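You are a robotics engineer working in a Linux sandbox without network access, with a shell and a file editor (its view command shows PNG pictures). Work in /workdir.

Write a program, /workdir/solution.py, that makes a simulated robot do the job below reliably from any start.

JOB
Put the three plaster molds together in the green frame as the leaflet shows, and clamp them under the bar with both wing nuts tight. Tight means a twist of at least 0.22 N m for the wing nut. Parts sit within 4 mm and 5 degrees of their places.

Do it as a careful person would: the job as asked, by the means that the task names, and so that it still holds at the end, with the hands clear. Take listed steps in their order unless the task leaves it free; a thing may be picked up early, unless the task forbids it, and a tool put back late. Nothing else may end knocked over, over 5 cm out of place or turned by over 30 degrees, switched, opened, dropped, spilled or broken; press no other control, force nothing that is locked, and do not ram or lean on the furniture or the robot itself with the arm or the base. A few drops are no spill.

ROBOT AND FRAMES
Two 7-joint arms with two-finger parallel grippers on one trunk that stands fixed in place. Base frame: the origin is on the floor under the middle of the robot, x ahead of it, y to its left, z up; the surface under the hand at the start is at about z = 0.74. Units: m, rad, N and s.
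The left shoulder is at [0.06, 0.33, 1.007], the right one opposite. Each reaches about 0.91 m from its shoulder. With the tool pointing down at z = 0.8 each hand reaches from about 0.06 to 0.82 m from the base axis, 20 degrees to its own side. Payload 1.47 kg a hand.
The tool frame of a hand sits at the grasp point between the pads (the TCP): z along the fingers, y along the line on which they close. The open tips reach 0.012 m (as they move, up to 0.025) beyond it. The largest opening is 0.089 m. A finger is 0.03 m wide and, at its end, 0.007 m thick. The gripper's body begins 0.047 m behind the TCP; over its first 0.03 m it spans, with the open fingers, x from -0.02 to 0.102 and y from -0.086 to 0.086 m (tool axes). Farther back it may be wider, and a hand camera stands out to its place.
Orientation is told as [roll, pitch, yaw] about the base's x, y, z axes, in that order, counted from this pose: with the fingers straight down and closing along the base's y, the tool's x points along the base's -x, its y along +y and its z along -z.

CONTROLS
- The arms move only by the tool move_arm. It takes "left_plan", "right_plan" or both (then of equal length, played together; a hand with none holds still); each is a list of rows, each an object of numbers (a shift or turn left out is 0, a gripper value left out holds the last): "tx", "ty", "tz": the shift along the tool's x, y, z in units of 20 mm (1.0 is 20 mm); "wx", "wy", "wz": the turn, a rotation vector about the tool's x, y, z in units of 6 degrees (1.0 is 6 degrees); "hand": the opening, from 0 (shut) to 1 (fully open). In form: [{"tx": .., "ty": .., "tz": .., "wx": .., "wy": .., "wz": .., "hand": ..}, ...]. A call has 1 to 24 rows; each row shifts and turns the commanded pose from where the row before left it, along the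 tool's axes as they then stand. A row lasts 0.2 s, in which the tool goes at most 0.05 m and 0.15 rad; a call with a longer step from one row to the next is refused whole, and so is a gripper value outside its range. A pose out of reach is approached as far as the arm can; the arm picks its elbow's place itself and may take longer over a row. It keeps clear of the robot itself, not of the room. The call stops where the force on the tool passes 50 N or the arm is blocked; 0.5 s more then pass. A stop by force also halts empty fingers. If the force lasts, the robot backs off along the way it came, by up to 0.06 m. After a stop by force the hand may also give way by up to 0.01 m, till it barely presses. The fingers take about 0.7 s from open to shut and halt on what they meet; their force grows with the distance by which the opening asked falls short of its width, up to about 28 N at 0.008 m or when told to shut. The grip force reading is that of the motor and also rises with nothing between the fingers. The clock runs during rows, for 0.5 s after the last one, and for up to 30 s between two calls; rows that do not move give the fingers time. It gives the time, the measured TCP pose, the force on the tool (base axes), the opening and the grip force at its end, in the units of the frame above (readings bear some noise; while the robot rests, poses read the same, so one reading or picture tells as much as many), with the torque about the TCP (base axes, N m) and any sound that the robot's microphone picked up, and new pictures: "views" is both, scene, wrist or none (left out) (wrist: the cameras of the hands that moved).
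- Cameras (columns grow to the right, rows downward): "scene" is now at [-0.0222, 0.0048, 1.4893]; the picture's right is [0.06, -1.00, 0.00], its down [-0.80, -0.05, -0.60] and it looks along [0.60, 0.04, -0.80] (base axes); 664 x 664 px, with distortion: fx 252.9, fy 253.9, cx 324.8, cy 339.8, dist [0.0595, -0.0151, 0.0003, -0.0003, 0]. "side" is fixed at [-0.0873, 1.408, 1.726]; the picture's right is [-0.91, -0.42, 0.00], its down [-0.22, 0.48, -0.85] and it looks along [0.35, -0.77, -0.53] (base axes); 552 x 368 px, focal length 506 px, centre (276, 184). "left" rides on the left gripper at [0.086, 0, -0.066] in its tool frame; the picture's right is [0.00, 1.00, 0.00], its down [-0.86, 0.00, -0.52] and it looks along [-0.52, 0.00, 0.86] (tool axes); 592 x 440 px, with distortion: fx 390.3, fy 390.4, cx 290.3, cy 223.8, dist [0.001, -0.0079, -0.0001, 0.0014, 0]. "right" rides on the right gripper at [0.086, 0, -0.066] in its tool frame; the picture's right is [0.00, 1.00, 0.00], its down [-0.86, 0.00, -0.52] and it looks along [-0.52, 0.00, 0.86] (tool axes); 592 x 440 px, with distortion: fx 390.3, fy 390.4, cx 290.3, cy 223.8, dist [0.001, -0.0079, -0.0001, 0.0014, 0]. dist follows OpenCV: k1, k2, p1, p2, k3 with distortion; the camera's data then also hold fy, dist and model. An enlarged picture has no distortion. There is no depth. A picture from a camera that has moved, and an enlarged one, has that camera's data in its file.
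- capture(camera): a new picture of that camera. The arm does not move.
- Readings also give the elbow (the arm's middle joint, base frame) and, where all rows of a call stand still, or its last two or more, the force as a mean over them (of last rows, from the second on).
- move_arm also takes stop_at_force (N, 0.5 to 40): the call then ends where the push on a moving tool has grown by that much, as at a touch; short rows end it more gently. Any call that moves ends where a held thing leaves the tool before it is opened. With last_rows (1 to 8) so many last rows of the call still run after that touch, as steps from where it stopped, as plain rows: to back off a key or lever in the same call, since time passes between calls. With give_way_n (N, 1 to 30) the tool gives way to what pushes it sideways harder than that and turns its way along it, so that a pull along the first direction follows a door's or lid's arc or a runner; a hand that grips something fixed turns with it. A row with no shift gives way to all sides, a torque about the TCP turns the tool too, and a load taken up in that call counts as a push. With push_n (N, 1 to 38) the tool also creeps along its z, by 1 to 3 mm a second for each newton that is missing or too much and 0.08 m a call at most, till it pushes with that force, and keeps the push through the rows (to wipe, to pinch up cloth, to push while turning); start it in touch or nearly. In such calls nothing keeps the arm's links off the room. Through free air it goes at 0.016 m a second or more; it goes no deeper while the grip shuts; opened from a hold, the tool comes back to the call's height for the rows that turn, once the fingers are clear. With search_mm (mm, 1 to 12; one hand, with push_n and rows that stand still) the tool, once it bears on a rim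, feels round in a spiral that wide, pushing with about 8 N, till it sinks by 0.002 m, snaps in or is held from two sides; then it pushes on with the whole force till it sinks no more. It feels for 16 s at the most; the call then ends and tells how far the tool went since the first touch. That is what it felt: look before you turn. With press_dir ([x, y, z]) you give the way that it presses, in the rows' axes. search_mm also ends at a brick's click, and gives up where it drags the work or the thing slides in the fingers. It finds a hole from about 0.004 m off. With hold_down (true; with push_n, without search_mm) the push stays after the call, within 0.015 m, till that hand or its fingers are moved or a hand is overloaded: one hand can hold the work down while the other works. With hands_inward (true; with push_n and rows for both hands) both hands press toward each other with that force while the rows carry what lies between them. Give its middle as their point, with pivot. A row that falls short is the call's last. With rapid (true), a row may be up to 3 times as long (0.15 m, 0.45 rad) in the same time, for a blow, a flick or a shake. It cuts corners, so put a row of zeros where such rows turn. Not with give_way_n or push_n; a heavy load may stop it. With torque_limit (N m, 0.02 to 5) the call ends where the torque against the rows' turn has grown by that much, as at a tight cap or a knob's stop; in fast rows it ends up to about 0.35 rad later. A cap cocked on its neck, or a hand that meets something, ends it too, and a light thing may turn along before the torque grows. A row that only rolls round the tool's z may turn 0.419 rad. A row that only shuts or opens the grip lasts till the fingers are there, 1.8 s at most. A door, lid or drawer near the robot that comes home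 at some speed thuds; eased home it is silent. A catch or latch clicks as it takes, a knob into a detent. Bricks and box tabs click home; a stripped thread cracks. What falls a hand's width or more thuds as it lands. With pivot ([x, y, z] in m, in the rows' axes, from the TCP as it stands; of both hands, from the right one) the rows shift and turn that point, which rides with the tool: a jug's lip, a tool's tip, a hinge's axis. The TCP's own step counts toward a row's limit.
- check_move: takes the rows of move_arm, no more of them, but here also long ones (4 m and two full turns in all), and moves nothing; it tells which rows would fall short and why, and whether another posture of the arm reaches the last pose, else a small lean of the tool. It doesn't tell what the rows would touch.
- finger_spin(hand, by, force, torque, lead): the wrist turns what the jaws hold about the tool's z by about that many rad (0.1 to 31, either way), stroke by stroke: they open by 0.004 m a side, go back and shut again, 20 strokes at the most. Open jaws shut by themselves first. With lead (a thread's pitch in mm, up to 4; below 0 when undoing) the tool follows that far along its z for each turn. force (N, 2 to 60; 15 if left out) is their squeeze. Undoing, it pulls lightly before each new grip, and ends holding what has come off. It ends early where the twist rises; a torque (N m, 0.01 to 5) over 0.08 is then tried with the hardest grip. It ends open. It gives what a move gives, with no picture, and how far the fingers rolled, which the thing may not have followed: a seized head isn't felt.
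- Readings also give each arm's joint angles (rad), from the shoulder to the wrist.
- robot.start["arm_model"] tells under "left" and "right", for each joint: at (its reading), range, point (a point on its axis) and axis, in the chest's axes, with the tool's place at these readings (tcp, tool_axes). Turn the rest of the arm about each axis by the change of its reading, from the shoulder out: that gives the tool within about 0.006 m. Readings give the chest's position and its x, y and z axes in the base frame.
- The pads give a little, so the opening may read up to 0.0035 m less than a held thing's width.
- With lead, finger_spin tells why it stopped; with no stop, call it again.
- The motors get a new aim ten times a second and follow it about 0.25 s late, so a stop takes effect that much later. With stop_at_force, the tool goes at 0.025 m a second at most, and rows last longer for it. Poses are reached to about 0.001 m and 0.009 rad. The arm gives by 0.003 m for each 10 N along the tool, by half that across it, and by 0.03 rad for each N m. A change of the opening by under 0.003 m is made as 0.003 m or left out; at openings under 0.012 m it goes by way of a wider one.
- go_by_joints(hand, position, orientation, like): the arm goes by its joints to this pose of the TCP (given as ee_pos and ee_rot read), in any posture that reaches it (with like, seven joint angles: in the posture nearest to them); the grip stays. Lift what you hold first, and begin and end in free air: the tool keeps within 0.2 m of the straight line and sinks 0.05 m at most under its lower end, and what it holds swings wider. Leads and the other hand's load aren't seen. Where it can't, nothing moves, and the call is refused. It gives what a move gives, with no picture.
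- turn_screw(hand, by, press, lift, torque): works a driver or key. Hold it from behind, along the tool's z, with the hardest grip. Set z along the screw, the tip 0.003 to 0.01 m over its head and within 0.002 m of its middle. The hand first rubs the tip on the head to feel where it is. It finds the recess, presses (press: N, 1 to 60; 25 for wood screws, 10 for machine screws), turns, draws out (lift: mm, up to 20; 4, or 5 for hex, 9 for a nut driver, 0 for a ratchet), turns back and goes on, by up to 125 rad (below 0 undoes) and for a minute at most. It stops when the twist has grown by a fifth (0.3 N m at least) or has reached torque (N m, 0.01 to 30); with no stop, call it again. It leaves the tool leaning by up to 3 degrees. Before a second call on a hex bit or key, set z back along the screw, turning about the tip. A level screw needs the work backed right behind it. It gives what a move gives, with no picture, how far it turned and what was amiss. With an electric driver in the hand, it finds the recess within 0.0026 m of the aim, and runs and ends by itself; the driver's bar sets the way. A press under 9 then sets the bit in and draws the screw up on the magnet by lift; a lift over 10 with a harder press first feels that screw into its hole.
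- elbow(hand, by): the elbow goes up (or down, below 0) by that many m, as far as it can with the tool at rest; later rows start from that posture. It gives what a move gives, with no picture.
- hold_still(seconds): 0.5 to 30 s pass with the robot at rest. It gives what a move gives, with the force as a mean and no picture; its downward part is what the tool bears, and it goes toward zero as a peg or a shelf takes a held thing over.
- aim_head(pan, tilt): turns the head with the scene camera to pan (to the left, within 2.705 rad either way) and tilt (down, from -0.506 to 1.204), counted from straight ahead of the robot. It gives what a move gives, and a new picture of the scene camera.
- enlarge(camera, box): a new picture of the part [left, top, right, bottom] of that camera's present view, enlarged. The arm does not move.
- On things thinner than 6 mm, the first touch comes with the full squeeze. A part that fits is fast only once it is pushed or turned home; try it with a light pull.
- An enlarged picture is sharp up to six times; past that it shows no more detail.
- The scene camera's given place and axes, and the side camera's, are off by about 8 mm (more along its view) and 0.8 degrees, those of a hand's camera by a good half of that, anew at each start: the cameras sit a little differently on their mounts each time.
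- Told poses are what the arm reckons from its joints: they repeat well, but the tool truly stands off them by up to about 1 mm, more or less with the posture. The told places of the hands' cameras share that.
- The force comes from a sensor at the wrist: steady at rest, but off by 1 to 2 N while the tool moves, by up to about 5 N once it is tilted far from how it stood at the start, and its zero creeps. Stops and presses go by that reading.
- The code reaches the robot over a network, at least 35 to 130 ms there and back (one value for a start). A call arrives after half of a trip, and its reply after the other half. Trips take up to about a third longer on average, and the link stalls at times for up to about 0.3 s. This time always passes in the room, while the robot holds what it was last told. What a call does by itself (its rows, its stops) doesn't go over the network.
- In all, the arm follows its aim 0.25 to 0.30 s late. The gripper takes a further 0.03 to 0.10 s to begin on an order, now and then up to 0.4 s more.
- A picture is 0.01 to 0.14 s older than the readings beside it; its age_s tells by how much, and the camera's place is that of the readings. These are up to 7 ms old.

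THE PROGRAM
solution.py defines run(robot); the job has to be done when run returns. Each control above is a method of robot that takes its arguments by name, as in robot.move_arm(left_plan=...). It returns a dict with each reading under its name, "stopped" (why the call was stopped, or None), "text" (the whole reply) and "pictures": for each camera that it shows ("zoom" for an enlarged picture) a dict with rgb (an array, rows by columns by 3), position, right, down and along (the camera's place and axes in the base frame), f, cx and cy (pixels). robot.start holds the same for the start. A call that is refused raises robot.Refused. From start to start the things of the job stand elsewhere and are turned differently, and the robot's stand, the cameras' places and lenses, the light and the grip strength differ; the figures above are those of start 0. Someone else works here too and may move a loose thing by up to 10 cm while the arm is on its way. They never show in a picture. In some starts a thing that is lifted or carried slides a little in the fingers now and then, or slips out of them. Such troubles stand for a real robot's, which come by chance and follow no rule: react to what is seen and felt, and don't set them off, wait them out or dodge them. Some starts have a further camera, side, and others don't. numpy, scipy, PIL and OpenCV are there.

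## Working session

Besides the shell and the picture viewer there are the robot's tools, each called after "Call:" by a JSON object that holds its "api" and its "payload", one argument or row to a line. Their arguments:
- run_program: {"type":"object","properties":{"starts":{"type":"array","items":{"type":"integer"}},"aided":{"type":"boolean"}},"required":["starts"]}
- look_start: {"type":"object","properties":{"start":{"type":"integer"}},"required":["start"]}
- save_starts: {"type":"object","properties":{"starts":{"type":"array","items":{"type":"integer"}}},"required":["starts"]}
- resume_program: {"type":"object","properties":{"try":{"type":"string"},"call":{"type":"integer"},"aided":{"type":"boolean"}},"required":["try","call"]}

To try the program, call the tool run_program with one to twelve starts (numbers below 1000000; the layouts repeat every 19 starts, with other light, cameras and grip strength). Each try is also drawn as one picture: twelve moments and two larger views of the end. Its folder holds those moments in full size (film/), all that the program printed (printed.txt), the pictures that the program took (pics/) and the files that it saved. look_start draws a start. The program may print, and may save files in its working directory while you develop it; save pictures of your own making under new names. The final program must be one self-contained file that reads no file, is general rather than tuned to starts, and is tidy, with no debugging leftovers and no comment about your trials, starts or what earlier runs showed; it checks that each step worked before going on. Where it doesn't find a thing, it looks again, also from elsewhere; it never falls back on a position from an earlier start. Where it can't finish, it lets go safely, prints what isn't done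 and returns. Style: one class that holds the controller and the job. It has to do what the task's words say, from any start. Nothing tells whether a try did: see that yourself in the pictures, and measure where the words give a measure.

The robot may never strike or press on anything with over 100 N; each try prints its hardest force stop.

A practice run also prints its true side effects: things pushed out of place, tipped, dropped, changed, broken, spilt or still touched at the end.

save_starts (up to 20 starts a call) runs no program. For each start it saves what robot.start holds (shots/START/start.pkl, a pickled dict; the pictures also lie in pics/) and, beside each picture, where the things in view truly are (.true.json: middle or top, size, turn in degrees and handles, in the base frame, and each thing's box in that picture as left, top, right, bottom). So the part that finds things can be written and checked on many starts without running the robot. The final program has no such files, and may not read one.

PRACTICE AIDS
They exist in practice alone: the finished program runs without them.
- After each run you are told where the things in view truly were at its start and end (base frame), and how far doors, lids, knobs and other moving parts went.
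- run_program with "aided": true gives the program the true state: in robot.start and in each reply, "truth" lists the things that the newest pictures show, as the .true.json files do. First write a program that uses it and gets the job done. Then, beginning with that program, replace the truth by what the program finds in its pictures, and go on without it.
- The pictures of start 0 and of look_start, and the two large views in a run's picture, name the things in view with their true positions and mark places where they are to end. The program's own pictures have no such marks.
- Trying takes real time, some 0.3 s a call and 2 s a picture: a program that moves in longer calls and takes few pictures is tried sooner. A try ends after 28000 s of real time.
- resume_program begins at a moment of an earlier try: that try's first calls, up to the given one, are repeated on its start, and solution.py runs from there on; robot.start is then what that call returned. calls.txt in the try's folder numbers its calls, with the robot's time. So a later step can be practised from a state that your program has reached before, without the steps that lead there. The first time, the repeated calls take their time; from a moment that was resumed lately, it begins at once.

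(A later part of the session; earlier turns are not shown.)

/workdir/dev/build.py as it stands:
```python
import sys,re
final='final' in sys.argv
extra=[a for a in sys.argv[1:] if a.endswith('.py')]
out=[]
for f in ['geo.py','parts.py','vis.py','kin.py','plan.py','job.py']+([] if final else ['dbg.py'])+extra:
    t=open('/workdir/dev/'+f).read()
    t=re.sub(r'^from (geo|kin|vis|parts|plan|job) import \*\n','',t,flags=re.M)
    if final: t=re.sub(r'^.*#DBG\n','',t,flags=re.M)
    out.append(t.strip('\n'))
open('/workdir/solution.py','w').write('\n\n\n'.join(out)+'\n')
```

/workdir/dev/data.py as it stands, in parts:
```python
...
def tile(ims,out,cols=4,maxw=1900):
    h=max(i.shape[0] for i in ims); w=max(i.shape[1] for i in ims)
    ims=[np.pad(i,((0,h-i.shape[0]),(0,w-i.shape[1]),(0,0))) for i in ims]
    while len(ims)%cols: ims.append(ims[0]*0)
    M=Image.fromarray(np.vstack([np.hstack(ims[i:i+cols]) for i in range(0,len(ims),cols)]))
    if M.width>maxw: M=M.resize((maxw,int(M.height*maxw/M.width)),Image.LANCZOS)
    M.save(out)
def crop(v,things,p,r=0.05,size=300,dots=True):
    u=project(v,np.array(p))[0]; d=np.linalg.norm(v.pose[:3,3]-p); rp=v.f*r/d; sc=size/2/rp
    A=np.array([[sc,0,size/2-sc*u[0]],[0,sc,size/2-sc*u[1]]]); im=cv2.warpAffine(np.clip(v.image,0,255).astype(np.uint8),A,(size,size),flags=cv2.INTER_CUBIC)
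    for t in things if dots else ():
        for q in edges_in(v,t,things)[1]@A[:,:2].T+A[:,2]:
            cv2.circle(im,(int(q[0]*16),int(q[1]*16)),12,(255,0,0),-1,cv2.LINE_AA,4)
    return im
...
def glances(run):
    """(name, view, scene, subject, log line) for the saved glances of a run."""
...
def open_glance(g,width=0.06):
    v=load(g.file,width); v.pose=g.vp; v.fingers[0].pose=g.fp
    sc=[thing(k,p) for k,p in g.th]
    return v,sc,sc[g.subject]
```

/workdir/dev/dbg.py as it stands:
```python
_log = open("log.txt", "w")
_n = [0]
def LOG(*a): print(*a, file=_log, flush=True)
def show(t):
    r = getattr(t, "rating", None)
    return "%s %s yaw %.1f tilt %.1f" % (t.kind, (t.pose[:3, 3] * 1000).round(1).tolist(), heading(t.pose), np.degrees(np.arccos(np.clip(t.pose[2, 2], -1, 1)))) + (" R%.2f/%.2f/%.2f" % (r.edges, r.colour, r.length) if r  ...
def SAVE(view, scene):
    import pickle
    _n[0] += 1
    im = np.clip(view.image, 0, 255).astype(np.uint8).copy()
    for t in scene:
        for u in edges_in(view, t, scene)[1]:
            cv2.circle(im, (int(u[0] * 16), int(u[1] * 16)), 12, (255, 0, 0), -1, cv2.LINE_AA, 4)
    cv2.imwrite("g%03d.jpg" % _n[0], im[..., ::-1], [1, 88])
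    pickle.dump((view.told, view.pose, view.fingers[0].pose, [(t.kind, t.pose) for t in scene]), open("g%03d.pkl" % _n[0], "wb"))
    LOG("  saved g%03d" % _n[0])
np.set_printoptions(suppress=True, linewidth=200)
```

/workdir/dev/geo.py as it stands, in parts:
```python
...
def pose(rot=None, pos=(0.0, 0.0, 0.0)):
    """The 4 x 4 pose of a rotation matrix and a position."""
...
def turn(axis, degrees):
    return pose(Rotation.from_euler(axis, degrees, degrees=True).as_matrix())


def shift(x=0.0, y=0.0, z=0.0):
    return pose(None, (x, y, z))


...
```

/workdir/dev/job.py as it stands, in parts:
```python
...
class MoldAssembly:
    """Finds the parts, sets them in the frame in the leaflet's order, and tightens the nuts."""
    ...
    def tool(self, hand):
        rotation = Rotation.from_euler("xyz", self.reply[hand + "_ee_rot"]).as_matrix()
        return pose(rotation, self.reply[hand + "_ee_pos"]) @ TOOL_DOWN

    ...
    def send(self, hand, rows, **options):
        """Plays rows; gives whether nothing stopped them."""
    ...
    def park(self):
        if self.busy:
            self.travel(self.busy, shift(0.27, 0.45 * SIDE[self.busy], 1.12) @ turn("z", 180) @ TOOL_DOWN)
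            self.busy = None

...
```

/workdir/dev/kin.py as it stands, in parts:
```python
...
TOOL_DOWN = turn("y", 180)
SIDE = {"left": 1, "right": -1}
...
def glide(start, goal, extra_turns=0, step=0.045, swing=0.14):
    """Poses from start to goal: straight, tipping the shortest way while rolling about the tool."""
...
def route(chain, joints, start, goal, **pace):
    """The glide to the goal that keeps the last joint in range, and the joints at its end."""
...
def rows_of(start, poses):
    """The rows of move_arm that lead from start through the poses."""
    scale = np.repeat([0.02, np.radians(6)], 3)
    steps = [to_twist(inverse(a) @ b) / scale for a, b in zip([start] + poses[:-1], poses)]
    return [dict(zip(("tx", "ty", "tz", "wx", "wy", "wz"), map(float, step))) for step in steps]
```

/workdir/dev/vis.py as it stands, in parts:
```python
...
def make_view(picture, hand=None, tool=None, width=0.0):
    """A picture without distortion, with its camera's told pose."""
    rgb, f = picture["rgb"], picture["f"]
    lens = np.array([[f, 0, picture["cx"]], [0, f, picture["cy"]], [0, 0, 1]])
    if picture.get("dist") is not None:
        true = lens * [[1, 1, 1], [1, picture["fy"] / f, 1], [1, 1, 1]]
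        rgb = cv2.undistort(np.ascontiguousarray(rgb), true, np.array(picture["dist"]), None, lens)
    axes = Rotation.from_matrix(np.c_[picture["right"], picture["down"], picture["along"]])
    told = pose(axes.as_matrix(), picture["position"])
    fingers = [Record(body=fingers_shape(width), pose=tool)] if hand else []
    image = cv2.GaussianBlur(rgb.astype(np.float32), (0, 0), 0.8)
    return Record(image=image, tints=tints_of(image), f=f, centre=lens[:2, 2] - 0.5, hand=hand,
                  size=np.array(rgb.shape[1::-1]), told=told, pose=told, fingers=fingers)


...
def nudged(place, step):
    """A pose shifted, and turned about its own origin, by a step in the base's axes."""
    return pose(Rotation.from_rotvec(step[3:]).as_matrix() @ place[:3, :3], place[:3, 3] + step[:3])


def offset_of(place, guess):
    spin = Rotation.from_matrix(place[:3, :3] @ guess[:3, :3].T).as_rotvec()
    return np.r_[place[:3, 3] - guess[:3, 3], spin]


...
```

```bash
cd /workdir/dev; cat > x_track.py <<'E'
def run(robot):
    m = MoldAssembly(robot); rng = np.random.default_rng(0)
    def err(h, g): return (offset_of(m.tool(h), g) * np.repeat([1000, 57.3], 3)).round(2)
    for h in SIDE:
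        for k in range(5):
            g = shift(0.45 + rng.uniform(-.06, .1), SIDE[h] * 0.1 + rng.uniform(-.05, .1), 0.98) @ turn("z", rng.choice([0, 90, 180]) * SIDE[h]) @ TOOL_DOWN
            poses = route(m.chains[h], np.array(m.reply[h + "_joint angles"]), m.aims[h], g)[0]
            m.send(h, rows_of(m.aims[h], poses) + [{}]); LOG(h, "arrive", err(h, g))
            if k == 0: LOG(m.reply["text"])
            m.send(h, [{}] * 3); LOG("   wait", err(h, g))
            aim = g
            for i in range(3):
                new = nudged(aim, -offset_of(m.tool(h), g))
                m.send(h, rows_of(aim, [new]) + [{}]); aim = new; LOG("   fix", err(h, g))
            for i in range(3):
                g = shift(z=-0.006) @ g; new = shift(z=-0.006) @ aim
                m.send(h, rows_of(aim, glide(aim, new, step=0.002)) + [{}]); aim = new; LOG("   down", err(h, g), "to aim", err(h, aim))
            m.aims[h] = aim
        m.busy = h; m.park()
E
python build.py x_track.py
```

```text
(no output)
```

Call:
{"api": "run_program", "payload": {
  "starts": [1]
}}

```text
start 1: the program ran to its end; ended at 139 s after 82 calls; force stops 0; side effects: none; picture: runs/014_start1/film.png
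truly, at the start (base frame, m): mold foot middle [0.565, 0.285, 0.763], turned -90.0 degrees; mold half middle [0.55, 0.194, 0.785], turned -131.0 degrees; mold half middle [0.643, -0.308, 0.773], turned 0.0 degrees; mold collar middle [0.591, -0.473, 0.759], turned -12.0 degrees; mold foot middle [0.45, 0.285, 0.763], turned -90.0 degrees; mold half middle [0.449, 0.19, 0.785], turned -90.0 degrees; mold half middle [0.43, -0.269, 0.785], turned -174.0 degrees; mold collar middle [0.485, -0.385, 0.764], turned -94.0 degrees; mold foot middle [0.321, 0.322, 0.763], turned -108.0 degrees; mold half middle [0.351, 0.205, 0.785], turned 99.0 degrees; mold half middle [0.295, -0.216, 0.785], turned -35.0 degrees; mold collar middle [0.38, -0.45, 0.762], turned 168.0 degrees; clamp bar middle [0.39, -0.05, 0.761], turned -90.0 degrees; wing nut middle [0.264, 0.167, 0.751], turned 113.0 degrees; wing nut middle [0.319, -0.079, 0.759], turned -172.0 degrees; mold board middle [0.45, -0.05, 0.746], turned -90.0 degrees
truly, at the end (base frame, m): mold foot middle [0.565, 0.285, 0.763], turned -90.0 degrees; mold half middle [0.55, 0.194, 0.785], turned -131.0 degrees; mold half middle [0.643, -0.308, 0.773], turned 0.0 degrees; mold collar middle [0.591, -0.473, 0.759], turned -12.0 degrees; mold foot middle [0.45, 0.285, 0.763], turned -90.0 degrees; mold half middle [0.449, 0.19, 0.785], turned -90.0 degrees; mold half middle [0.43, -0.269, 0.785], turned -174.0 degrees; mold collar middle [0.485, -0.385, 0.764], turned -94.0 degrees; mold foot middle [0.321, 0.322, 0.763], turned -108.0 degrees; mold half middle [0.351, 0.205, 0.785], turned 99.0 degrees; mold half middle [0.295, -0.216, 0.785], turned -35.0 degrees; mold collar middle [0.38, -0.45, 0.762], turned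 168.0 degrees; clamp bar middle [0.39, -0.05, 0.761], turned -90.0 degrees; wing nut middle [0.264, 0.167, 0.751], turned 113.0 degrees; wing nut middle [0.319, -0.079, 0.759], turned -172.0 degrees
```

```bash
cd /workdir/runs/014_start1; cat log.txt | cut -c1-700 | head -110
```

```text
left arrive [ 0.29 -0.07  0.    0.    0.    0.11]
t: 1.6
left_ee_pos: [0.4922, 0.0904, 0.98]
left_ee_rot: [0.0, 0.0, 0.002]
left_contact_force: [-0.2, 0.4, -0.1]
left_ft_torque: [-0.05, -0.04, 0.0]
left_gripper_width: 0.0887
left_grasp_force: 0.0
left_joint angles: [0.998, 0.084, -0.51, 1.916, 0.045, 1.154, -2.667]
left_elbow: [0.12, 0.2849, 1.2952]
right_ee_pos: [0.4102, -0.2145, 1.0914]
right_ee_rot: [0.0, 0.0, 0.0]
right_contact_force: [0.5, -0.4, 0.0]
right_ft_torque: [0.05, 0.08, 0.0]
right_gripper_width: 0.0887
right_grasp_force: 0.1
right_joint angles: [1.377, -0.579, -0.768, 2.03, -0.391, 1.553, -2.438]
right_elbow: [0.0709, -0.464, 1.2731]
left joints allow a turn about the tool's z of: [0.349, -5.76]
chest position: [0.0, -0.0001, 1.0071]
chest axes: [[1.0, -0.0001, 0.0], [0.0001, 1.0, 0.0], [0.0, 0.0, 1.0]]
head pan, tilt: [-0.021, 0.873]
   wait [-0.01 -0.17  0.1   0.    0.    0.11]
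   fix [-0.01 -0.17  0.    0.    0.    0.11]
   fix [-0.01 -0.27  0.    0.    0.   -0.4 ]
   fix [-0.01 -0.27  0.1   0.    0.    0.11]
   down [ 0.29  0.13 -0.1   0.    0.    0.11] to aim [ 0.24 -0.47  0.   -0.    0.   -0.06]
   down [0.09 0.03 0.2  0.   0.   0.11] to aim [ 0.04 -0.57  0.3  -0.    0.   -0.06]
   down [ 0.19  0.03 -0.5   0.    0.    0.11] to aim [ 0.14 -0.57 -0.4  -0.    0.   -0.06]
left arrive [ 0.26  0.01 -0.5  -0.11 -0.    0.11]
   wait [ 0.66 -0.29 -0.3   0.    0.    0.11]
   fix [-0.44 -0.19  0.5   0.    0.    0.11]
   fix [-0.54 -0.09 -0.6   0.    0.   -0.4 ]
   fix [ 0.46 -0.19  0.5   0.    0.    0.06]
   down [0.56 0.41 0.   0.   0.   0.06] to aim [ 0.22 -0.16 -0.4  -0.    0.   -0.11]
   down [0.46 0.41 0.   0.   0.   0.06] to aim [ 0.12 -0.16 -0.4  -0.    0.   -0.11]
   down [ 0.46  0.11  0.6  -0.11 -0.    0.06] to aim [ 0.12 -0.46  0.2  -0.11 -0.   -0.11]
left arrive [ 0.26 -0.5   0.5  -0.    0.11  0.02]
   wait [ 0.26 -0.5   0.7   0.    0.11 -0.09]
   fix [ 0.16 -0.1  -0.3   0.    0.17 -0.09]
   fix [-0.14 -0.5   0.6  -0.   -0.29 -0.15]
   fix [ 0.26  0.7  -0.3  -0.    0.23  0.49]
   down [-0.34  0.9   0.2  -0.    0.23  0.38] to aim [-0.06 -0.18  1.2  -0.    0.23  0.05]
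   down [-0.24  0.9  -0.5  -0.    0.23  0.38] to aim [ 0.04 -0.18  0.5  -0.    0.23  0.05]
   down [-0.34  1.   -0.1  -0.    0.23  0.38] to aim [-0.06 -0.08  0.9  -0.    0.23  0.05]
left arrive [-0.18 -0.86  0.8  -0.   -0.17 -0.09]
   wait [ 0.02 -0.06  0.3  -0.   -0.17 -0.09]
   fix [ 0.12 -0.06  0.4   0.    0.29 -0.09]
   fix [-0.08 -0.06  0.2  -0.   -0.23 -0.09]
   fix [ 0.12 -0.06  0.3  -0.    0.29  0.38]
   down [-0.08 -0.06 -0.6   0.06  0.29  0.38] to aim [-0.02 -0.24  0.3   0.06  0.17  0.1 ]
   down [ 0.22 -0.46  0.   -0.    0.29  0.38] to aim [ 0.28 -0.64  0.9  -0.    0.17  0.1 ]
   down [ 0.42 -0.16 -0.6   0.06  0.29  0.38] to aim [ 0.48 -0.34  0.3   0.06  0.17  0.1 ]
left arrive [ 0.06 -0.11  1.1   0.17  0.11  0.01]
   wait [ 0.06 -0.01  1.2   0.17  0.11  0.13]
   fix [-0.14 -0.21  0.   -0.29  0.11  0.13]
   fix [-0.24 -0.31 -0.1   0.17 -0.4  -0.39]
   fix [-0.14 -0.21 -0.1   0.17  0.11  0.13]
   down [ 0.36  0.59 -0.3   0.17  0.11  0.13] to aim [ 0.05  0.06  0.8   0.23 -0.06 -0.01]
   down [ 0.66  0.79 -0.1   0.17  0.11  0.13] to aim [ 0.35  0.26  1.    0.23 -0.06 -0.01]
   down [ 0.76  0.59 -0.3   0.17  0.11  0.13] to aim [ 0.45  0.06  0.8   0.23 -0.06 -0.01]
right arrive [ 0.23 -0.05  1.    0.11  0.11 -0.21]
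t: 70.3
left_ee_pos: [0.2695, 0.4495, 1.1207]
left_ee_rot: [0.0, 0.005, 3.14]
left_contact_force: [0.2, -0.1, 0.2]
left_ft_torque: [0.03, 0.04, -0.01]
left_gripper_width: 0.0887
left_grasp_force: 0.2
left_joint angles: [0.251, -0.894, -0.396, 2.22, -0.312, 1.763, -0.068]
left_elbow: [-0.127, 0.3989, 1.2282]
right_ee_pos: [0.3956, -0.0406, 0.981]
right_ee_rot: [-0.002, -0.002, 3.138]
right_contact_force: [0.2, -0.3, -0.1]
right_ft_torque: [0.04, 0.03, -0.01]
right_gripper_width: 0.0887
right_grasp_force: 0.0
right_joint angles: [0.995, -0.099, -0.274, 2.107, -0.026, 1.131, 0.737]
right_elbow: [0.0839, -0.32, 1.304]
right joints allow a turn about the tool's z of: [2.269, -3.84]
chest position: [0.0, -0.0001, 1.0071]
chest axes: [[1.0, 0.0, 0.0], [0.0, 1.0, 0.0], [0.0, 0.0, 1.0]]
head pan, tilt: [-0.021, 0.873]
   wait [ 0.03 -0.15  1.    0.23  0.17 -0.09]
   fix [-0.27  0.05 -0.2  -0.4  -0.29 -0.09]
   fix [-0.07 -0.05 -0.1   0.17  0.11 -0.21]
   fix [-0.07 -0.05 -0.2   0.17  0.12  0.38]
   down [0.13 0.05 0.4  0.11 0.17 0.38] to aim [-0.19 -0.09  1.1   0.11  0.17 -0.01]
   down [ 0.33 -0.15  0.3   0.11  0.17  0.38] to aim [ 0.01 -0.29  1.    0.11  0.17 -0.01]
   down [0.23 0.05 0.6  0.11 0.17 0.38] to aim [-0.09 -0.09  1.3   0.11  0.17 -0.01]
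right arrive [-0.    0.32  0.9   0.    0.11  0.  ]
   wait [-0.    0.22  0.9   0.    0.11 -0.11]
   fix [-0.   -0.88 -0.2   0.    0.11 -0.11]
   fix [-0.    0.32  0.    0.    0.11 -0.11]
   fix [-0.2   0.32  0.    0.   -0.4   0.4 ]
   down [-0.3  -0.18 -0.5   0.   -0.4   0.4 ] to aim [-0.32 -0.51  0.2   0.   -0.06  0.06]
   down [-0.3   0.02  0.1   0.   -0.4   0.4 ] to aim [-0.32 -0.31  0.8   0.   -0.06  0.06]
   down [-0.    0.12 -0.2   0.   -0.4   0.4 ] to aim [-0.02 -0.21  0.5   0.   -0.06  0.06]
right arrive [ 0.25 -0.3   0.8   0.11 -0.   -0.18]
   wait [ 0.25 -0.2   0.7   0.    0.   -0.13]
   fix [ 0.25 -0.1   0.7   0.    0.   -0.13]
   fix [-0.95 -0.3  -0.2   0.    0.   -0.13]
   fix [ 0.15 -0.2  -0.2   0.11  0.    0.39]
   down [0.15 0.2  0.3  0.   0.   0.39] to aim [-0.32 -0.41  1.5   0.    0.    0.01]
   down [ 0.55  0.5  -0.1   0.    0.    0.39] to aim [ 0.08 -0.11  1.1   0.    0.    0.01]
   down [ 0.55  0.3  -0.4   0.    0.    0.39] to aim [ 0.08 -0.31  0.8   0.    0.    0.01]
right arrive [-0.73 -0.34  1.    0.    0.11 -0.11]
   wait [-0.53 -0.24  1.1   0.    0.11 -0.17]
   fix [ 0.97 -0.24  0.4   0.    0.11 -0.17]
   fix [-0.13 -0.24 -0.7  -0.    0.11  0.29]
```

```bash
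cd /workdir/runs/013_start1; awk '/saved g09[1-9]/{p=1} p' log.txt | grep -v "  frame\|revise.*R0.00\|  off\|twist\|regrip" | sed 's/R[0-9./]* //; s/np.float32//g; s/the force on the tool changed by as much as was asked; the commanded pose now lies on the row.s line, as far along as the tool got//; s/00000000000000[0-9]*//' | awk '/glance/{l=$0; next} /saved/{print "  " $2, substr(l,10,130); next} !/revise/{print substr($0,1,170)}' | sed -n '95,290p'
```

```text
  width 0.0521 0.052
  g117 half [485.9, -141.1, 891.2] yaw 89.8 tilt 0.3 e0.94 c0.99 l0.61 moved [ 0.8 -0.4 -0.9  0.2  0.3  0.1]
  g118 half [485.4, -140.1, 823.2] yaw 89.9 tilt 0.6 e0.91 c0.97 l0.35 moved [ 0.1 -0.2  0.  -0.  -0.1  0.1]
  poised [-1.61 -0.62 -0.36  0.25 -0.09 -0.13]
  stop stopped in row 8 (right hand):  [-0.3  0.3  0.8] [-0.09 -0.01  0.05]
  height [-1.4  -0.12  2.24  0.25 -0.09 -0.13]
  stop stopped in row 6 (right hand):  [0.2 0.2 0.4] [-0.01  0.07  0.05]
  height [-1.2   0.28  2.24 -0.21 -0.09 -0.13]
  g119 half [488.8, -140.2, 822.4] yaw 89.9 tilt 0.5 e0.87 c0.98 l0.33 moved [-0.2 -0.2 -0.2 -0.   0.   0. ]
  poised [-0.48 -0.34 -0.4  -0.32  0.03 -0.08]
  stop stopped in row 8 (right hand):  [-0.5  0.4  0.6] [-0.03 -0.03  0.05]
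  height [-0.38  0.26  2.1  -0.2   0.03 -0.08]
  stop stopped in row 6 (right hand):  [-0.2 -0.1  0.2] [-0.07  0.02  0.04]
  height [-0.18  0.06  2.1   0.26  0.03 -0.08]
  g120 half [490.2, -140.1, 814.3] yaw 89.8 tilt 0.3 e0.88 c0.99 l0.39 moved [-0.1 -0.2  0.4 -0.2 -0.1 -0.1]
  misfit [0.9  2.49 0.38]
MOVE half [532.5, -140.1, 814.1] yaw -90.4 tilt 0.2 left final 0.6 w 0.052 lean 0 0 to [ 0.532 -0.141  0.812] t 1549.1
  g121 half [532.1, -140.0, 814.2] yaw -90.3 tilt 0.3 e0.85 c1.00 l0.62 moved [-0.4  0.1  0.1 -0.   0.4  0.1]
  depths {0.007: (-26.2), 0.005: (-26.2), 0.003: (-26.2)}
  width 0.0521 0.052
  g122 half [534.8, -141.4, 890.5] yaw -90.0 tilt 0.3 e0.76 c0.89 l0.26 moved [-0.8 -0.7 -1.3  0.3 -0.1 -0. ]
  g123 half [535.6, -140.8, 823.4] yaw -90.0 tilt 0.3 e0.83 c0.78 l0.26 moved [ 0.4 -0.1  0.   0.1 -0.1 -0. ]
  poised [-0.36  0.08 -0.24 -0.12  0.08 -0.02]
  stop stopped in row 9 (left hand):  [-0.6  0.4  0.7] [ 0.01 -0.09 -0.02]
  height [ 0.35  0.78  1.86 -0.18  0.13 -0.03]
  height [ 0.65  0.48  1.76  0.05  0.25 -0.15]
  g124 half [531.8, -140.3, 813.6] yaw -90.0 tilt 0.2 e0.87 c1.00 l0.62 moved [-0.3 -0.2 -0.1 -0.2 -0.   0.1]
  misfit [1.44 2.3  0.26]
MOVE half [531.8, -140.3, 813.6] yaw -90.0 tilt 0.2 left final 0.6 w 0.052 lean 0 0 to [ 0.531 -0.14   0.811] t 1595.7
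  g125 half [532.1, -140.2, 813.9] yaw -90.0 tilt 0.2 e0.87 c1.00 l0.62 moved [ 0.3  0.   0.2  0.  -0.1  0. ]
  depths {0.007: (-25.9), 0.005: (-25.9), 0.003: (-25.9)}
  width 0.0521 0.052
  g126 half [534.5, -141.2, 891.2] yaw -89.8 tilt 0.4 e0.83 c0.88 l0.26 moved [-0.7 -1.  -1.2  0.2 -0.5 -0.1]
  g127 half [534.6, -139.7, 822.8] yaw -89.9 tilt 0.6 e0.90 c0.76 l0.26 moved [ 0.1  0.3  0.2 -0.   0.1 -0.1]
  poised [ 0.08  0.07 -0.11  0.39  0.33 -0.07]
  stop stopped in row 10 (left hand):  [ 0.1 -0.3  0.2] [-0.02 -0.06  0.02]
  height [ 0.98 -0.03  2.09  0.05  0.1  -0.06]
  height [ 1.18 -0.23  1.89 -0.06  0.1  -0.06]
  g128 half [531.7, -140.3, 813.6] yaw -90.3 tilt 0.2 e0.86 c1.00 l0.62 moved [-0.1 -0.3  0.2 -0.1 -0.1 -0.4]
  misfit [1.38 2.16 0.33]
MOVE half [489.5, -52.5, 813.8] yaw 89.6 tilt 0.3 left final 0.4 w 0.052 lean 0 0 to [ 0.49  -0.052  0.812] t 1632.1
  g129 half [490.0, -52.6, 814.2] yaw 90.1 tilt 0.6 e0.84 c0.99 l0.43 moved [ 0.5 -0.   0.4 -0.2 -0.2  0.5]
  depths {0.007: (-25.9), 0.005: (-25.9), 0.003: (-25.9)}
  width 0.0521 0.052
  g130 half [485.0, -52.8, 890.9] yaw 89.8 tilt 1.2 e0.93 c0.99 l0.74 moved [-0.5 -0.8 -1.6  0.9  0.3 -0.1]
  g131 half [485.2, -52.4, 823.3] yaw 89.9 tilt 0.2 e0.92 c0.96 l0.45 moved [-0.3 -0.2  0.5 -0.1  0.3  0. ]
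  poised [-0.48  0.11 -0.05 -0.01  0.17  0.06]
  stop stopped in row 9 (left hand):  [ 0.1 -0.2  0.6] [-0.05 -0.03  0.02]
  height [ 0.3  -0.69  2.05 -0.12  0.06  0.06]
  height [-0.3  -0.29  2.15 -0.13 -0.23  0.06]
  g132 half [489.7, -52.0, 813.9] yaw 89.8 tilt 0.2 e0.85 c0.99 l0.43 moved [ 0.3  0.1  0.3 -0.2 -0.  -0. ]
  misfit [1.03 2.68 0.3 ]
MOVE half [532.2, 35.3, 813.5] yaw -90.0 tilt 0.1 right final 0.4 w 0.052 lean 0 0 to [0.531 0.037 0.811] t 1670.0
  g133 half [533.1, 35.8, 814.1] yaw -90.0 tilt 0.3 e0.87 c0.99 l0.62 moved [ 0.9  0.5  0.6 -0.1  0.2  0. ]
  depths {0.007: (-25.1), 0.005: (-25.1), 0.003: (-25.1)}
  width 0.0521 0.052
  g134 half [535.7, 36.5, 829.4] yaw -90.2 tilt 0.2 e0.90 c0.99 l0.24 moved [ 0.3 -1.   0.   0.2  0.3 -0. ]
  g135 half [535.4, 36.3, 821.3] yaw -90.2 tilt 0.4 e0.98 c0.99 l0.24 moved [ 0.1  0.2 -0.3  0.1  0.1  0. ]
  poised [ 0.1   0.11  0.04  0.14 -0.12 -0.13]
  stop stopped in row 8 (right hand):  [-0.6  0.   1.1] [-0.09  0.05  0.04]
  height [ 0.89  0.1   2.84  0.14 -0.   -0.13]
  stop stopped in row 7 (right hand):  [-0.1  0.   0.7] [-0.06  0.01  0.04]
  height [ 0.79  0.    2.64  0.09  0.29 -0.13]
  g136 half [532.1, 36.7, 822.0] yaw -90.7 tilt 0.1 e0.98 c0.99 l0.24 moved [-0.2 -0.   0.1  0.   0.  -0. ]
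  poised [-0.03  0.24 -0.2   0.1   0.17 -0.3 ]
  stop stopped in row 8 (right hand):  [-0.5  0.4  0.2] [-0.15 -0.05  0.04]
  height [ 0.97  0.44  2.6   0.04  0.28 -0.19]
  height [ 0.87  0.54  2.7   0.1  -0.12  0.33]
  g137 half [532.0, 36.1, 815.4] yaw -90.0 tilt 0.5 e0.93 c0.99 l0.24 moved [ 0.2  0.1 -0.1 -0.1  0.1  0. ]
  g138 half [534.7, 36.8, 822.0] yaw -90.5 tilt 0.5 e0.98 c0.99 l0.22 moved [ 0.1  0.1 -0.1  0.   0.  -0. ]
  poised [-0.34 -0.14  0.37 -0.03 -0.27 -0.4 ]
  stop stopped in row 9 (right hand):  [-0.2  0.1  0.7] [-0.09 -0.01  0.04]
  height [ 0.96 -0.34  2.87 -0.14  0.13 -0.28]
  stop stopped in row 7 (right hand):  [-0.1  0.5  1.2] [-0.09  0.09  0.02]
  height [ 0.96 -0.54  2.87  0.09  0.13  0.06]
  g139 half [531.3, 35.2, 821.8] yaw -90.1 tilt 0.2 e0.91 c0.99 l0.24 moved [-0.5 -0.1  0.2 -0.   0.1 -0. ]
  poised [-0.09  0.07 -0.1   0.08  0.08  0.11]
  stop stopped in row 8 (right hand):  [-0.9  0.7  0.9] [-0.16 -0.04  0.04]
  height [0.51 1.27 2.8  0.08 0.19 0.11]
  stop stopped in row 7 (right hand):  [-0.4  0.3  1. ] [-0.11  0.    0.04]
  height [ 0.71  1.27  2.7  -0.03  0.14  0.18]
  g140 half [531.9, 37.3, 821.8] yaw -90.1 tilt 0.1 e0.98 c0.99 l0.24 moved [ 0.3 -0.3 -0.  -0.1  0.1 -0.1]
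  poised [0.34 0.36 0.37 0.01 0.26 0.08]
  stop stopped in row 8 (right hand):  [-0.4 -0.1  0.1] [ 0.01 -0.05  0.03]
  height [ 1.64  0.26  2.87 -0.1   0.26  0.08]
  stop stopped in row 7 (right hand):  [-0.3  0.3  0.4] [-0.04 -0.04  0.03]
  height [ 1.74  0.26  2.87 -0.1   0.2   0.08]
  g141 half [533.1, 37.4, 822.0] yaw -90.1 tilt 0.1 e0.98 c0.99 l0.24 moved [0.2 0.2 0.1 0.  0.1 0. ]
  poised [ 0.12  0.45 -0.68 -0.06 -0.25  0.04]
  stop stopped in row 9 (right hand):  [-0.2  0.3  0.1] [-0.07  0.02  0.03]
  height [ 0.31  0.16  2.52 -0.06  0.15  0.04]
  stop stopped in row 7 (right hand):  [-0.9  0.   0.9] [-0.09  0.    0.04]
  height [-0.39 -0.04  2.62 -0.06  0.26  0.16]
  g142 half [533.7, 36.3, 838.7] yaw -90.0 tilt 0.2 e0.97 c0.99 l0.24 moved [ 0.3 -0.3 -0.2 -0.1 -0.  -0. ]
  stop stopped in row 12 (right hand):  [-0.6  0.1  0.5] [-0.02 -0.05  0.04]
  down at [ 0.9  0.2 -0.5]
  g143 half [533.5, 36.0, 814.1] yaw -90.0 tilt 0.3 e0.87 c0.99 l0.62 moved [-0.5  0.   0.5  0.   0.1  0.1]
  misfit [2.13 1.91 0.23]
MOVE half [428.9, 181.9, 786.3] yaw 120.4 tilt 0.3 right final 0.9 w 0.052 lean 0 0 to [0.491 0.036 0.812] t 1761.2
  g144 half [430.1, 182.3, 786.6] yaw 120.3 tilt 0.4 e0.92 c0.98 l0.51 moved [ 1.2  0.4  0.3 -0.   0.1 -0. ]
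  depths {0.007: (-30.6), 0.005: (-30.6), 0.003: (-30.6)}
  width 0.0521 0.052
  g145 half [487.3, 35.6, 891.2] yaw 90.5 tilt 0.4 e0.93 c0.99 l0.64 moved [ 1.1 -0.7 -0.7  0.1 -0.4  0.2]
  g146 half [486.4, 36.0, 823.8] yaw 90.0 tilt 0.2 e0.93 c0.97 l0.35 moved [-0.1 -0.3 -0.2 -0.1  0.1  0.1]
  poised [-0.8  -0.55  0.04  0.14  0.17 -0.19]
  stop stopped in row 9 (right hand):  [0.2 0.4 0.6] [-0.11 -0.05  0.04]
  height [-0.4  -0.24  1.44  0.14  0.17 -0.19]
  stop stopped in row 6 (right hand):  [-0.4  0.4  1. ] [-0.1  -0.02  0.04]
  height [-0.5   0.06  1.34 -0.09 -0.35  0.16]
  g147 half [490.7, 36.7, 813.9] yaw 90.3 tilt 0.2 e0.93 c0.99 l0.40 moved [ 0.3  0.1  0.1  0.1  0.1 -0.1]
  misfit [0.89 1.95 0.36]
MOVE collar [484.8, -386.7, 765.6] yaw 86.2 tilt 0.4 right final 0.6 w 0.052 lean 0 0 to [ 0.511 -0.14   0.853] t 1798.1
  g148 collar [485.7, -385.7, 765.1] yaw 86.2 tilt 0.3 e0.98 c0.81 l0.43 moved [ 1.   1.  -0.5  0.3  0.3 -0.1]
  depths {0.007: (-8.9), 0.005: (-8.9), 0.003: (-8.9)}
  width 0.0521 0.052
  g149 collar [511.0, -140.8, 871.1] yaw 89.9 tilt 0.5 e0.95 c0.92 l0.35 moved [-0.3 -0.8  0.5  0.1  0.5  0. ]
  g150 collar [510.9, -139.8, 863.8] yaw 90.0 tilt 0.3 e0.95 c0.90 l0.35 moved [-0.2 -0.  -0.2  0.   0.   0. ]
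  poised [ 0.14 -0.12 -0.02 -0.01  0.18  0.01]
  stop stopped in row 9 (right hand):  [-0.3 -0.3  0.3] [ 0.   -0.03  0.04]
  height [ 0.07 -0.91  0.28  0.11  0.46 -0.11]
  g151 collar [511.1, -140.4, 853.5] yaw 89.9 tilt 0.2 e0.98 c0.27 l0.39 moved [ 0.6  0.2  0.1 -0.1 -0.4 -0. ]
  misfit [1.21 0.59 0.22]
MOVE collar [590.1, -474.7, 761.2] yaw 167.7 tilt 8.7 right final 1.2 w 0.052 lean 9 0 to [ 0.511 -0.052  0.853] t 1834.8
  g152 collar [591.0, -473.6, 759.6] yaw 167.8 tilt 8.4 e0.98 c0.94 l0.43 moved [ 0.8  1.  -1.5 -0.3  0.1  0. ]
  depths {0.007: (-12.5), 0.005: (-12.6), 0.003: (-12.6)}
  width 0.0521 0.052
  g153 collar [509.0, -52.7, 868.0] yaw 90.2 tilt 0.3 e0.96 c0.11 l0.36 moved [-1.3 -0.7 -0.8  0.4  0.   0.3]
  g154 collar [511.7, -52.3, 864.2] yaw 89.8 tilt 0.5 e0.96 c0.08 l0.36 moved [-0.  -0.  -0.3  0.2  0.   0. ]
  poised [-0.04  0.09  0.33  0.05  0.35 -0.08]
  stop stopped in row 10 (right hand):  [-0.9  0.6  0.9] [-0.1  -0.03  0.04]
  height [ 0.17  0.09  0.43 -0.06  0.35 -0.07]
  g155 collar [511.8, -52.3, 853.3] yaw 89.7 tilt 0.3 e0.98 c0.28 l0.38 moved [ 0.1 -0.2 -0.  -0.2 -0.3 -0.1]
  misfit [1.56 0.46 0.4 ]
MOVE collar [380.0, -452.5, 764.3] yaw 168.1 tilt 12.5 right final 1.7 w 0.052 lean 13 0 to [0.512 0.036 0.853] t 1872.0
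  g156 collar [380.4, -452.2, 762.5] yaw 168.2 tilt 12.2 e0.98 c0.75 l0.44 moved [ 0.5  0.3 -1.7 -0.3 -0.4  0.2]
  depths {0.007: (-7.7), 0.005: (-7.9), 0.003: (-7.7)}
  width 0.0521 0.052
  g157 collar [512.7, 35.4, 871.2] yaw -90.2 tilt 1.0 e0.95 c0.66 l0.32 moved [-0.6 -0.5  0.3  0.   0.9 -0. ]
  g158 collar [511.9, 36.5, 863.5] yaw -90.3 tilt 0.4 e0.95 c0.82 l0.32 moved [ 0.5 -0.1  0.   0.  -0.  -0. ]
  poised [ 0.66 -0.53  0.12  0.19 -0.15 -0.39]
  stop stopped in row 10 (right hand):  [-0.7  0.2  1.1] [-0.06  0.    0.05]
  height [ 0.81 -0.44  0.52  0.19 -0.04 -0.39]
  g159 collar [511.9, 36.8, 853.3] yaw -90.3 tilt 0.3 e0.98 c0.24 l0.41 moved [-0.1  0.1 -0.3 -0.  -0.2 -0. ]
  misfit [1.3  0.14 0.47]
MOVE bar [378.7, -51.2, 762.2] yaw -90.0 tilt 1.2 right final 0.9 w 0.044 lean 1 0 to [ 0.511 -0.051  0.875] t 1909.2
  g160 bar [379.5, -50.4, 763.1] yaw -90.1 tilt 0.2 e0.99 c0.89 l0.79 moved [ 0.7  0.8  0.9 -0.1 -1.  -0.1]
  depths {0.007: (-6.9), 0.005: (-6.9), 0.003: (-7.0)}
  width 0.0441 0.044
  g161 bar [512.1, -50.8, 909.6] yaw -90.0 tilt 0.3 e0.97 c0.53 l0.31 moved [ 0.7  0.6 -0.4 -0.  -0.1 -0.1]
  poised [ 0.38  0.42 -0.7  -0.23  0.07  0.13]
  stop stopped in row 9 (right hand):  [-0.6  0.2  0.1] [0.   0.01 0.06]
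  height [ 0.68 -0.27  0.3  -0.12  0.13  0.13]
  g162 bar [511.0, -51.4, 875.2] yaw -90.0 tilt 0.2 e0.98 c0.75 l0.78 moved [-0.2 -0.1  0.4  0.  -0.1  0. ]
  misfit [1.16 0.65 0.14]
MOVE nut [306.7, 430.7, 756.6] yaw -149.0 tilt 82.6 left park 4.3 w 0.046 lean 33 32 to [0.355 0.21  0.766] t 1940.6
  g163 nut [297.0, 428.6, 756.7] yaw -147.1 tilt 82.8 e0.19 c0.01 l0.23 moved [-9.7 -2.1  0.1 -0.1 -0.1  1.9]
look for [0.297 0.429 0.757] []
  forget nut [295.4, 425.8, 755.8] yaw -147.0 tilt 82.8 R0.66/0.78/0.05
  found nut [249.4, 158.1, 752.3] yaw 110.3 tilt 1.0 R0.67/0.69/1.21
MOVE nut [249.4, 158.1, 752.3] yaw 110.3 tilt 1.0 right final 0.7 w 0.0033 lean 1 0 to [0.51  0.098 0.902] t 2041.4
  g164 nut [250.1, 159.2, 752.4] yaw 110.6 tilt 0.7 e0.85 c0.73 l0.26 moved [0.8 1.1 0.1 0.3 0.7 0.4]
  depths {0.007: (-14.6), 0.005: (-14.6), 0.003: (-14.7)}
  width 0.004 0.0033
  g165 nut [509.8, 97.5, 916.5] yaw -89.7 tilt 0.5 e0.88 c0.18 l0.06 moved [ 0.3 -1.6  0.8 -0.7  0.   0. ]
  poised [-0.17  0.94  0.52  0.33 -0.17  0.29]
  stop stopped in row 7 (right hand):  [2.2 0.7 0.3] [-0.04 -0.15  0.05]
  height [ 1.03  0.24  2.02 -0.02 -0.29  0.12]
  stop stopped in row 1 (right hand):  [-0.3  0.6  1. ] [-0.16 -0.08  0.07]
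  thread True [0.1 0.  0. ] -76.2991135617543
look for [0.509 0.099 0.898] []
  misfit [0.3  0.2  0.19]
MOVE nut [318.4, -80.8, 760.3] yaw -172.5 tilt 119.2 right park 9.0 w 0.046 lean 59 31 to [ 0.355 -0.02   0.767] t 2187.7
  g166 nut [318.7, -79.4, 760.2] yaw -172.5 tilt 119.3 e0.93 c0.84 l0.26 moved [ 0.3  1.4 -0.1 -0.1 -0.2 -0. ]
  depths {0.007: (-1.3), 0.005: (-1.3), 0.003: (-1.3)}
  stop stopped in row 10 (right hand):  [-0.7  0.2  1.1] [0.01 0.01 0.05]
  floor at -1.3 2.4
  width 0.046 0.046
  stop stopped in row 7 (right hand): the held thing left the tool; the commanded pose is now the measured one [-0.6  0.1  0.5] [0.02 0.   0.08]
  forget nut [318.7, -79.4, 760.2] yaw -172.5 tilt 119.3 R0.71/0.88/1.31
look for [ 0.32  -0.058  0.861] ['nut']
  found nut [320.9, -131.7, 761.6] yaw -1.3 tilt 98.1 R0.71/0.77/0.76
MOVE nut [320.9, -131.7, 761.6] yaw -1.3 tilt 98.1 left park 6.7 w 0.046 lean 8 66 to [ 0.355 -0.13   0.767] t 2236.5
  g167 nut [320.8, -131.7, 760.6] yaw -0.5 tilt 98.1 e0.73 c0.58 l0.26 moved [-0.1  0.1 -1.   0.  -1.   0.9]
  depths {0.007: (1.4), 0.005: (1.1), 0.003: (0.8)}
  stop stopped in row 10 (left hand):  [ 0.  -0.1  1. ] [-0.02  0.01  0.  ]
  floor at -0.6 2.4
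  width 0.0032 0.046
look for [ 0.321 -0.132  0.761] []
MOVE nut [327.3, -132.1, 758.2] yaw -1.8 tilt 99.1 left park 9.3 w 0.046 lean 0 65 to [ 0.355 -0.13   0.767] t 2288.9
  g168 nut [327.8, -130.8, 758.8] yaw -9.0 tilt 101.7 e0.68 c0.62 l0.24 moved [ 0.5  1.3  0.7  2.9  3.4 -7.1]
  depths {0.007: (-4.9), 0.005: (-5.0), 0.003: (-5.1)}
  width 0.0152 0.046
look for [ 0.328 -0.131  0.759] []
  forget nut [330.1, -134.9, 753.2] yaw -8.0 tilt 101.3 R0.71/0.77/0.76
  found nut [334.3, -129.5, 761.2] yaw 89.7 tilt 100.6 R0.71/0.92/0.75
MOVE nut [334.3, -129.5, 761.2] yaw 89.7 tilt 100.6 left park 9.7 w 0.046 lean 0 67 to [ 0.355 -0.19   0.767] t 2337.9
```

```bash
cd /workdir/runs/013_start1; awk '/saved g168/{p=1} p' log.txt | grep -v "  frame\|revise.*R0.00\|  off\|twist\|regrip" | sed 's/R[0-9./]* //; s/np.float32//g; s/the force on the tool changed by as much as was asked; the commanded pose now lies on the row.s line, as far along as the tool got//; s/00000000000000[0-9]*//' | awk '/glance/{l=$0; next} /saved/{print "  " $2, substr(l,10,130); next} !/revise/{print substr($0,1,150)}' | sed -n '6,75p'; cd /workdir/dev;  cat > /tmp/b2.py <<'E'
from data import *
G=glances('/workdir/runs/013_start1'); ims=[]
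for n in sys.argv[1:]:
    v,sc,it=open_glance(G[n])
    ims+=[crop(v,sc,it.pose[:3,3],0.045,450)]
tile(ims,'/tmp/a.png',4,1800)
E
./py /tmp/b2.py g163 g166 g167 g168 g169 g170 g171 g172 g173 g174 g175 g176
```

```text
  found nut [334.3, -129.5, 761.2] yaw 89.7 tilt 100.6 R0.71/0.92/0.75
MOVE nut [334.3, -129.5, 761.2] yaw 89.7 tilt 100.6 left park 9.7 w 0.046 lean 0 67 to [ 0.355 -0.19   0.767] t 2337.9
  g169 nut [333.4, -128.9, 760.3] yaw 90.1 tilt 101.9 e0.82 c0.77 l0.24 moved [-0.9  0.6 -0.9 -0.5  1.2  0.6]
  depths {0.007: (-8.7), 0.005: (-8.7), 0.003: (-8.7)}
  width 0.0131 0.046
look for [ 0.333 -0.129  0.76 ] []
  forget nut [333.4, -128.1, 762.0] yaw 86.4 tilt 99.9 R0.71/0.92/0.75
  found nut [329.6, -134.3, 760.7] yaw -1.3 tilt 98.2 R0.71/0.80/0.78
MOVE nut [329.6, -134.3, 760.7] yaw -1.3 tilt 98.2 left park 8.9 w 0.046 lean 0 65 to [ 0.355 -0.135  0.767] t 2388.4
  g170 nut [329.0, -133.1, 758.9] yaw -0.9 tilt 99.6 e0.79 c0.61 l0.24 moved [-0.6  1.2 -1.7  1.4  0.3  0.2]
  depths {0.007: (-7.4), 0.005: (-7.4), 0.003: (-7.4)}
  width 0.0127 0.046
look for [ 0.329 -0.133  0.759] []
  forget nut [327.6, -134.8, 751.3] yaw -5.4 tilt 98.1 R0.71/0.80/0.78
  found nut [333.9, -123.5, 761.3] yaw 92.6 tilt 99.5 R0.70/0.91/0.75
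MOVE nut [333.9, -123.5, 761.3] yaw 92.6 tilt 99.5 left park 10.5 w 0.046 lean 0 66 to [ 0.355 -0.185  0.767] t 2437.8
  g171 nut [332.9, -123.0, 760.9] yaw 92.5 tilt 101.3 e0.81 c0.79 l0.25 moved [-1.   0.5 -0.4 -2.1  1.7  0.3]
  depths {0.007: (-11.3), 0.005: (-11.3), 0.003: (-11.4)}
  width 0.0123 0.046
look for [ 0.333 -0.123  0.761] []
  forget nut [336.9, -122.7, 763.8] yaw 90.9 tilt 99.5 R0.70/0.91/0.75
  found nut [333.0, -130.1, 761.0] yaw 4.7 tilt 98.0 R0.72/0.83/0.77
MOVE nut [333.0, -130.1, 761.0] yaw 4.7 tilt 98.0 left park 8.9 w 0.046 lean 0 65 to [ 0.355 -0.13   0.767] t 2489.9
  g172 nut [332.3, -128.9, 759.1] yaw 5.4 tilt 99.7 e0.77 c0.66 l0.24 moved [-0.8  1.2 -2.   1.6  0.6  0.4]
  depths {0.007: (-7.4), 0.005: (-7.4), 0.003: (-7.4)}
  width 0.0188 0.046
look for [ 0.332 -0.129  0.759] []
  forget nut [331.4, -132.5, 757.4] yaw 1.0 tilt 98.4 R0.72/0.83/0.77
  found nut [337.3, -128.0, 760.1] yaw 68.2 tilt 95.4 R0.71/0.91/0.79
MOVE nut [337.3, -128.0, 760.1] yaw 68.2 tilt 95.4 left park 8.5 w 0.046 lean 0 67 to [ 0.355 -0.13   0.767] t 2541.1
  g173 nut [335.5, -127.3, 759.2] yaw 67.1 tilt 97.1 e0.76 c0.76 l0.25 moved [-1.8  0.7 -0.9 -0.1  1.9 -1.4]
  depths {0.007: (-7.3), 0.005: (-7.3), 0.003: (-7.3)}
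  width 0.0181 0.046
look for [ 0.336 -0.127  0.759] []
  forget nut [341.0, -129.4, 756.9] yaw 66.2 tilt 96.4 R0.71/0.91/0.79
  found nut [338.1, -123.8, 761.1] yaw 134.9 tilt 95.7 R0.71/0.86/0.77
MOVE nut [338.1, -123.8, 761.1] yaw 134.9 tilt 95.7 right park 7.0 w 0.046 lean 8 61 to [0.395 0.15  0.767] t 2592.4
  g174 nut [337.8, -124.1, 760.3] yaw 134.3 tilt 97.7 e0.80 c0.74 l0.25 moved [-0.3 -0.3 -0.8 -2.3  0.5 -0.8]
  depths {0.007: (1.9), 0.005: (1.6), 0.003: (1.3)}
  stop stopped in row 9 (right hand):  [-0.4  0.1  1. ] [-0.06 -0.06  0.02]
  floor at -0.3 2.4
  width 0.046 0.046
  g175 nut [397.7, 147.5, 792.9] yaw 59.5 tilt 34.4 e0.92 c0.62 l0.23 moved [ 1.7 -1.8 -0.3  0.3  0.4 -0.4]
  stop stopped in row 12 (right hand):  [0.  0.7 1.4] [-0.03  0.15 -0.02]
  down at [ 0.9 -0.5  1.3]
  g176 nut [387.3, 154.8, 764.5] yaw 57.6 tilt 0.6 e0.87 c0.59 l0.21 moved [-7.7  4.8  0.5 -0.1  0.6 -2.4]
MOVE nut [387.3, 154.8, 764.5] yaw 57.6 tilt 0.6 right final 0.8 w 0.0033 lean 1 0 to [ 0.51  -0.201  0.903] t 2629.5
  g177 nut [388.2, 154.5, 765.1] yaw 57.8 tilt 0.3 e0.79 c0.77 l0.23 moved [ 0.9 -0.4  0.6  0.3 -0.7  0.2]
  depths {0.007: (-15.5), 0.005: (-15.5), 0.003: (-15.5)}
  width 0.004 0.0033
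  g178 nut [511.2, -203.2, 917.6] yaw -89.9 tilt 1.1 e0.91 c0.20 l0.06 moved [ 0.4 -1.8  1.2 -0.7  0.   0.1]
  g179 nut [511.2, -200.2, 914.6] yaw -90.3 tilt 0.1 e0.95 c0.25 l0.10 moved [ 0.2 -0.5  0.3  0.6 -0.1  0. ]
  poised [ 0.27  0.45  1.25 -0.36  0.22  0.03]
  stop stopped in row 8 (right hand):  [-0.2  0.4  0.5] [-0.14 -0.05  0.  ]
  height [ 0.46 -0.95  1.25 -0.36  0.22  0.03]
  stop stopped in row 4 (right hand):  [ 2.5 -1.  -1. ] [-0.19  0.05  0.04]
  thread True [0. 0. 0.] -75.89804310516271
  g180 nut [508.7, -200.4, 898.8] yaw -155.6 tilt 0.7 e0.90 c0.82 l0.25 moved [ 2.5  1.2  1.  -0.3 -0.4  0.1]
  misfit [1.35 0.37 0.25]
TIGHTEN nut [509.3, 100.4, 897.3] yaw -165.1 tilt 0.6 0.08
  g181 nut [510.1, 99.5, 897.6] yaw -165.1 tilt 0.7 e0.83 c0.84 l0.26 moved [ 0.2  0.1  0.6  0.7 -0.   0.2]
  depths {0.007: (-9.0), 0.005: (-9.0), 0.003: (-9.0)}
  width 0.004 0.0033
  stop stopped in row 7 (left hand): the torque grew by the amount asked; the commanded pose is now the measured one [-1.2  1.1  0.5] [-0.05  0.09 -0.
TIGHTEN nut [508.2, -201.4, 899.7] yaw -155.8 tilt 0.9 0.08
  g182 nut [511.4, -200.1, 900.1] yaw -155.7 tilt 0.6 e0.88 c0.81 l0.26 moved [ 1.9  0.8  0.   0.4  0.  -0. ]
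  depths {0.007: (-10.6), 0.005: (-10.6), 0.003: (-10.6)}
  width 0.004 0.0033
TIGHTEN nut [508.6, -198.9, 898.6] yaw 144.3 tilt 0.9 0.2
  g183 nut [511.2, -201.4, 898.4] yaw 144.4 tilt 0.8 e0.83 c0.79 l0.25 moved [ 3.  -2.2 -0.1 -0.1  0.1  0.1]
```

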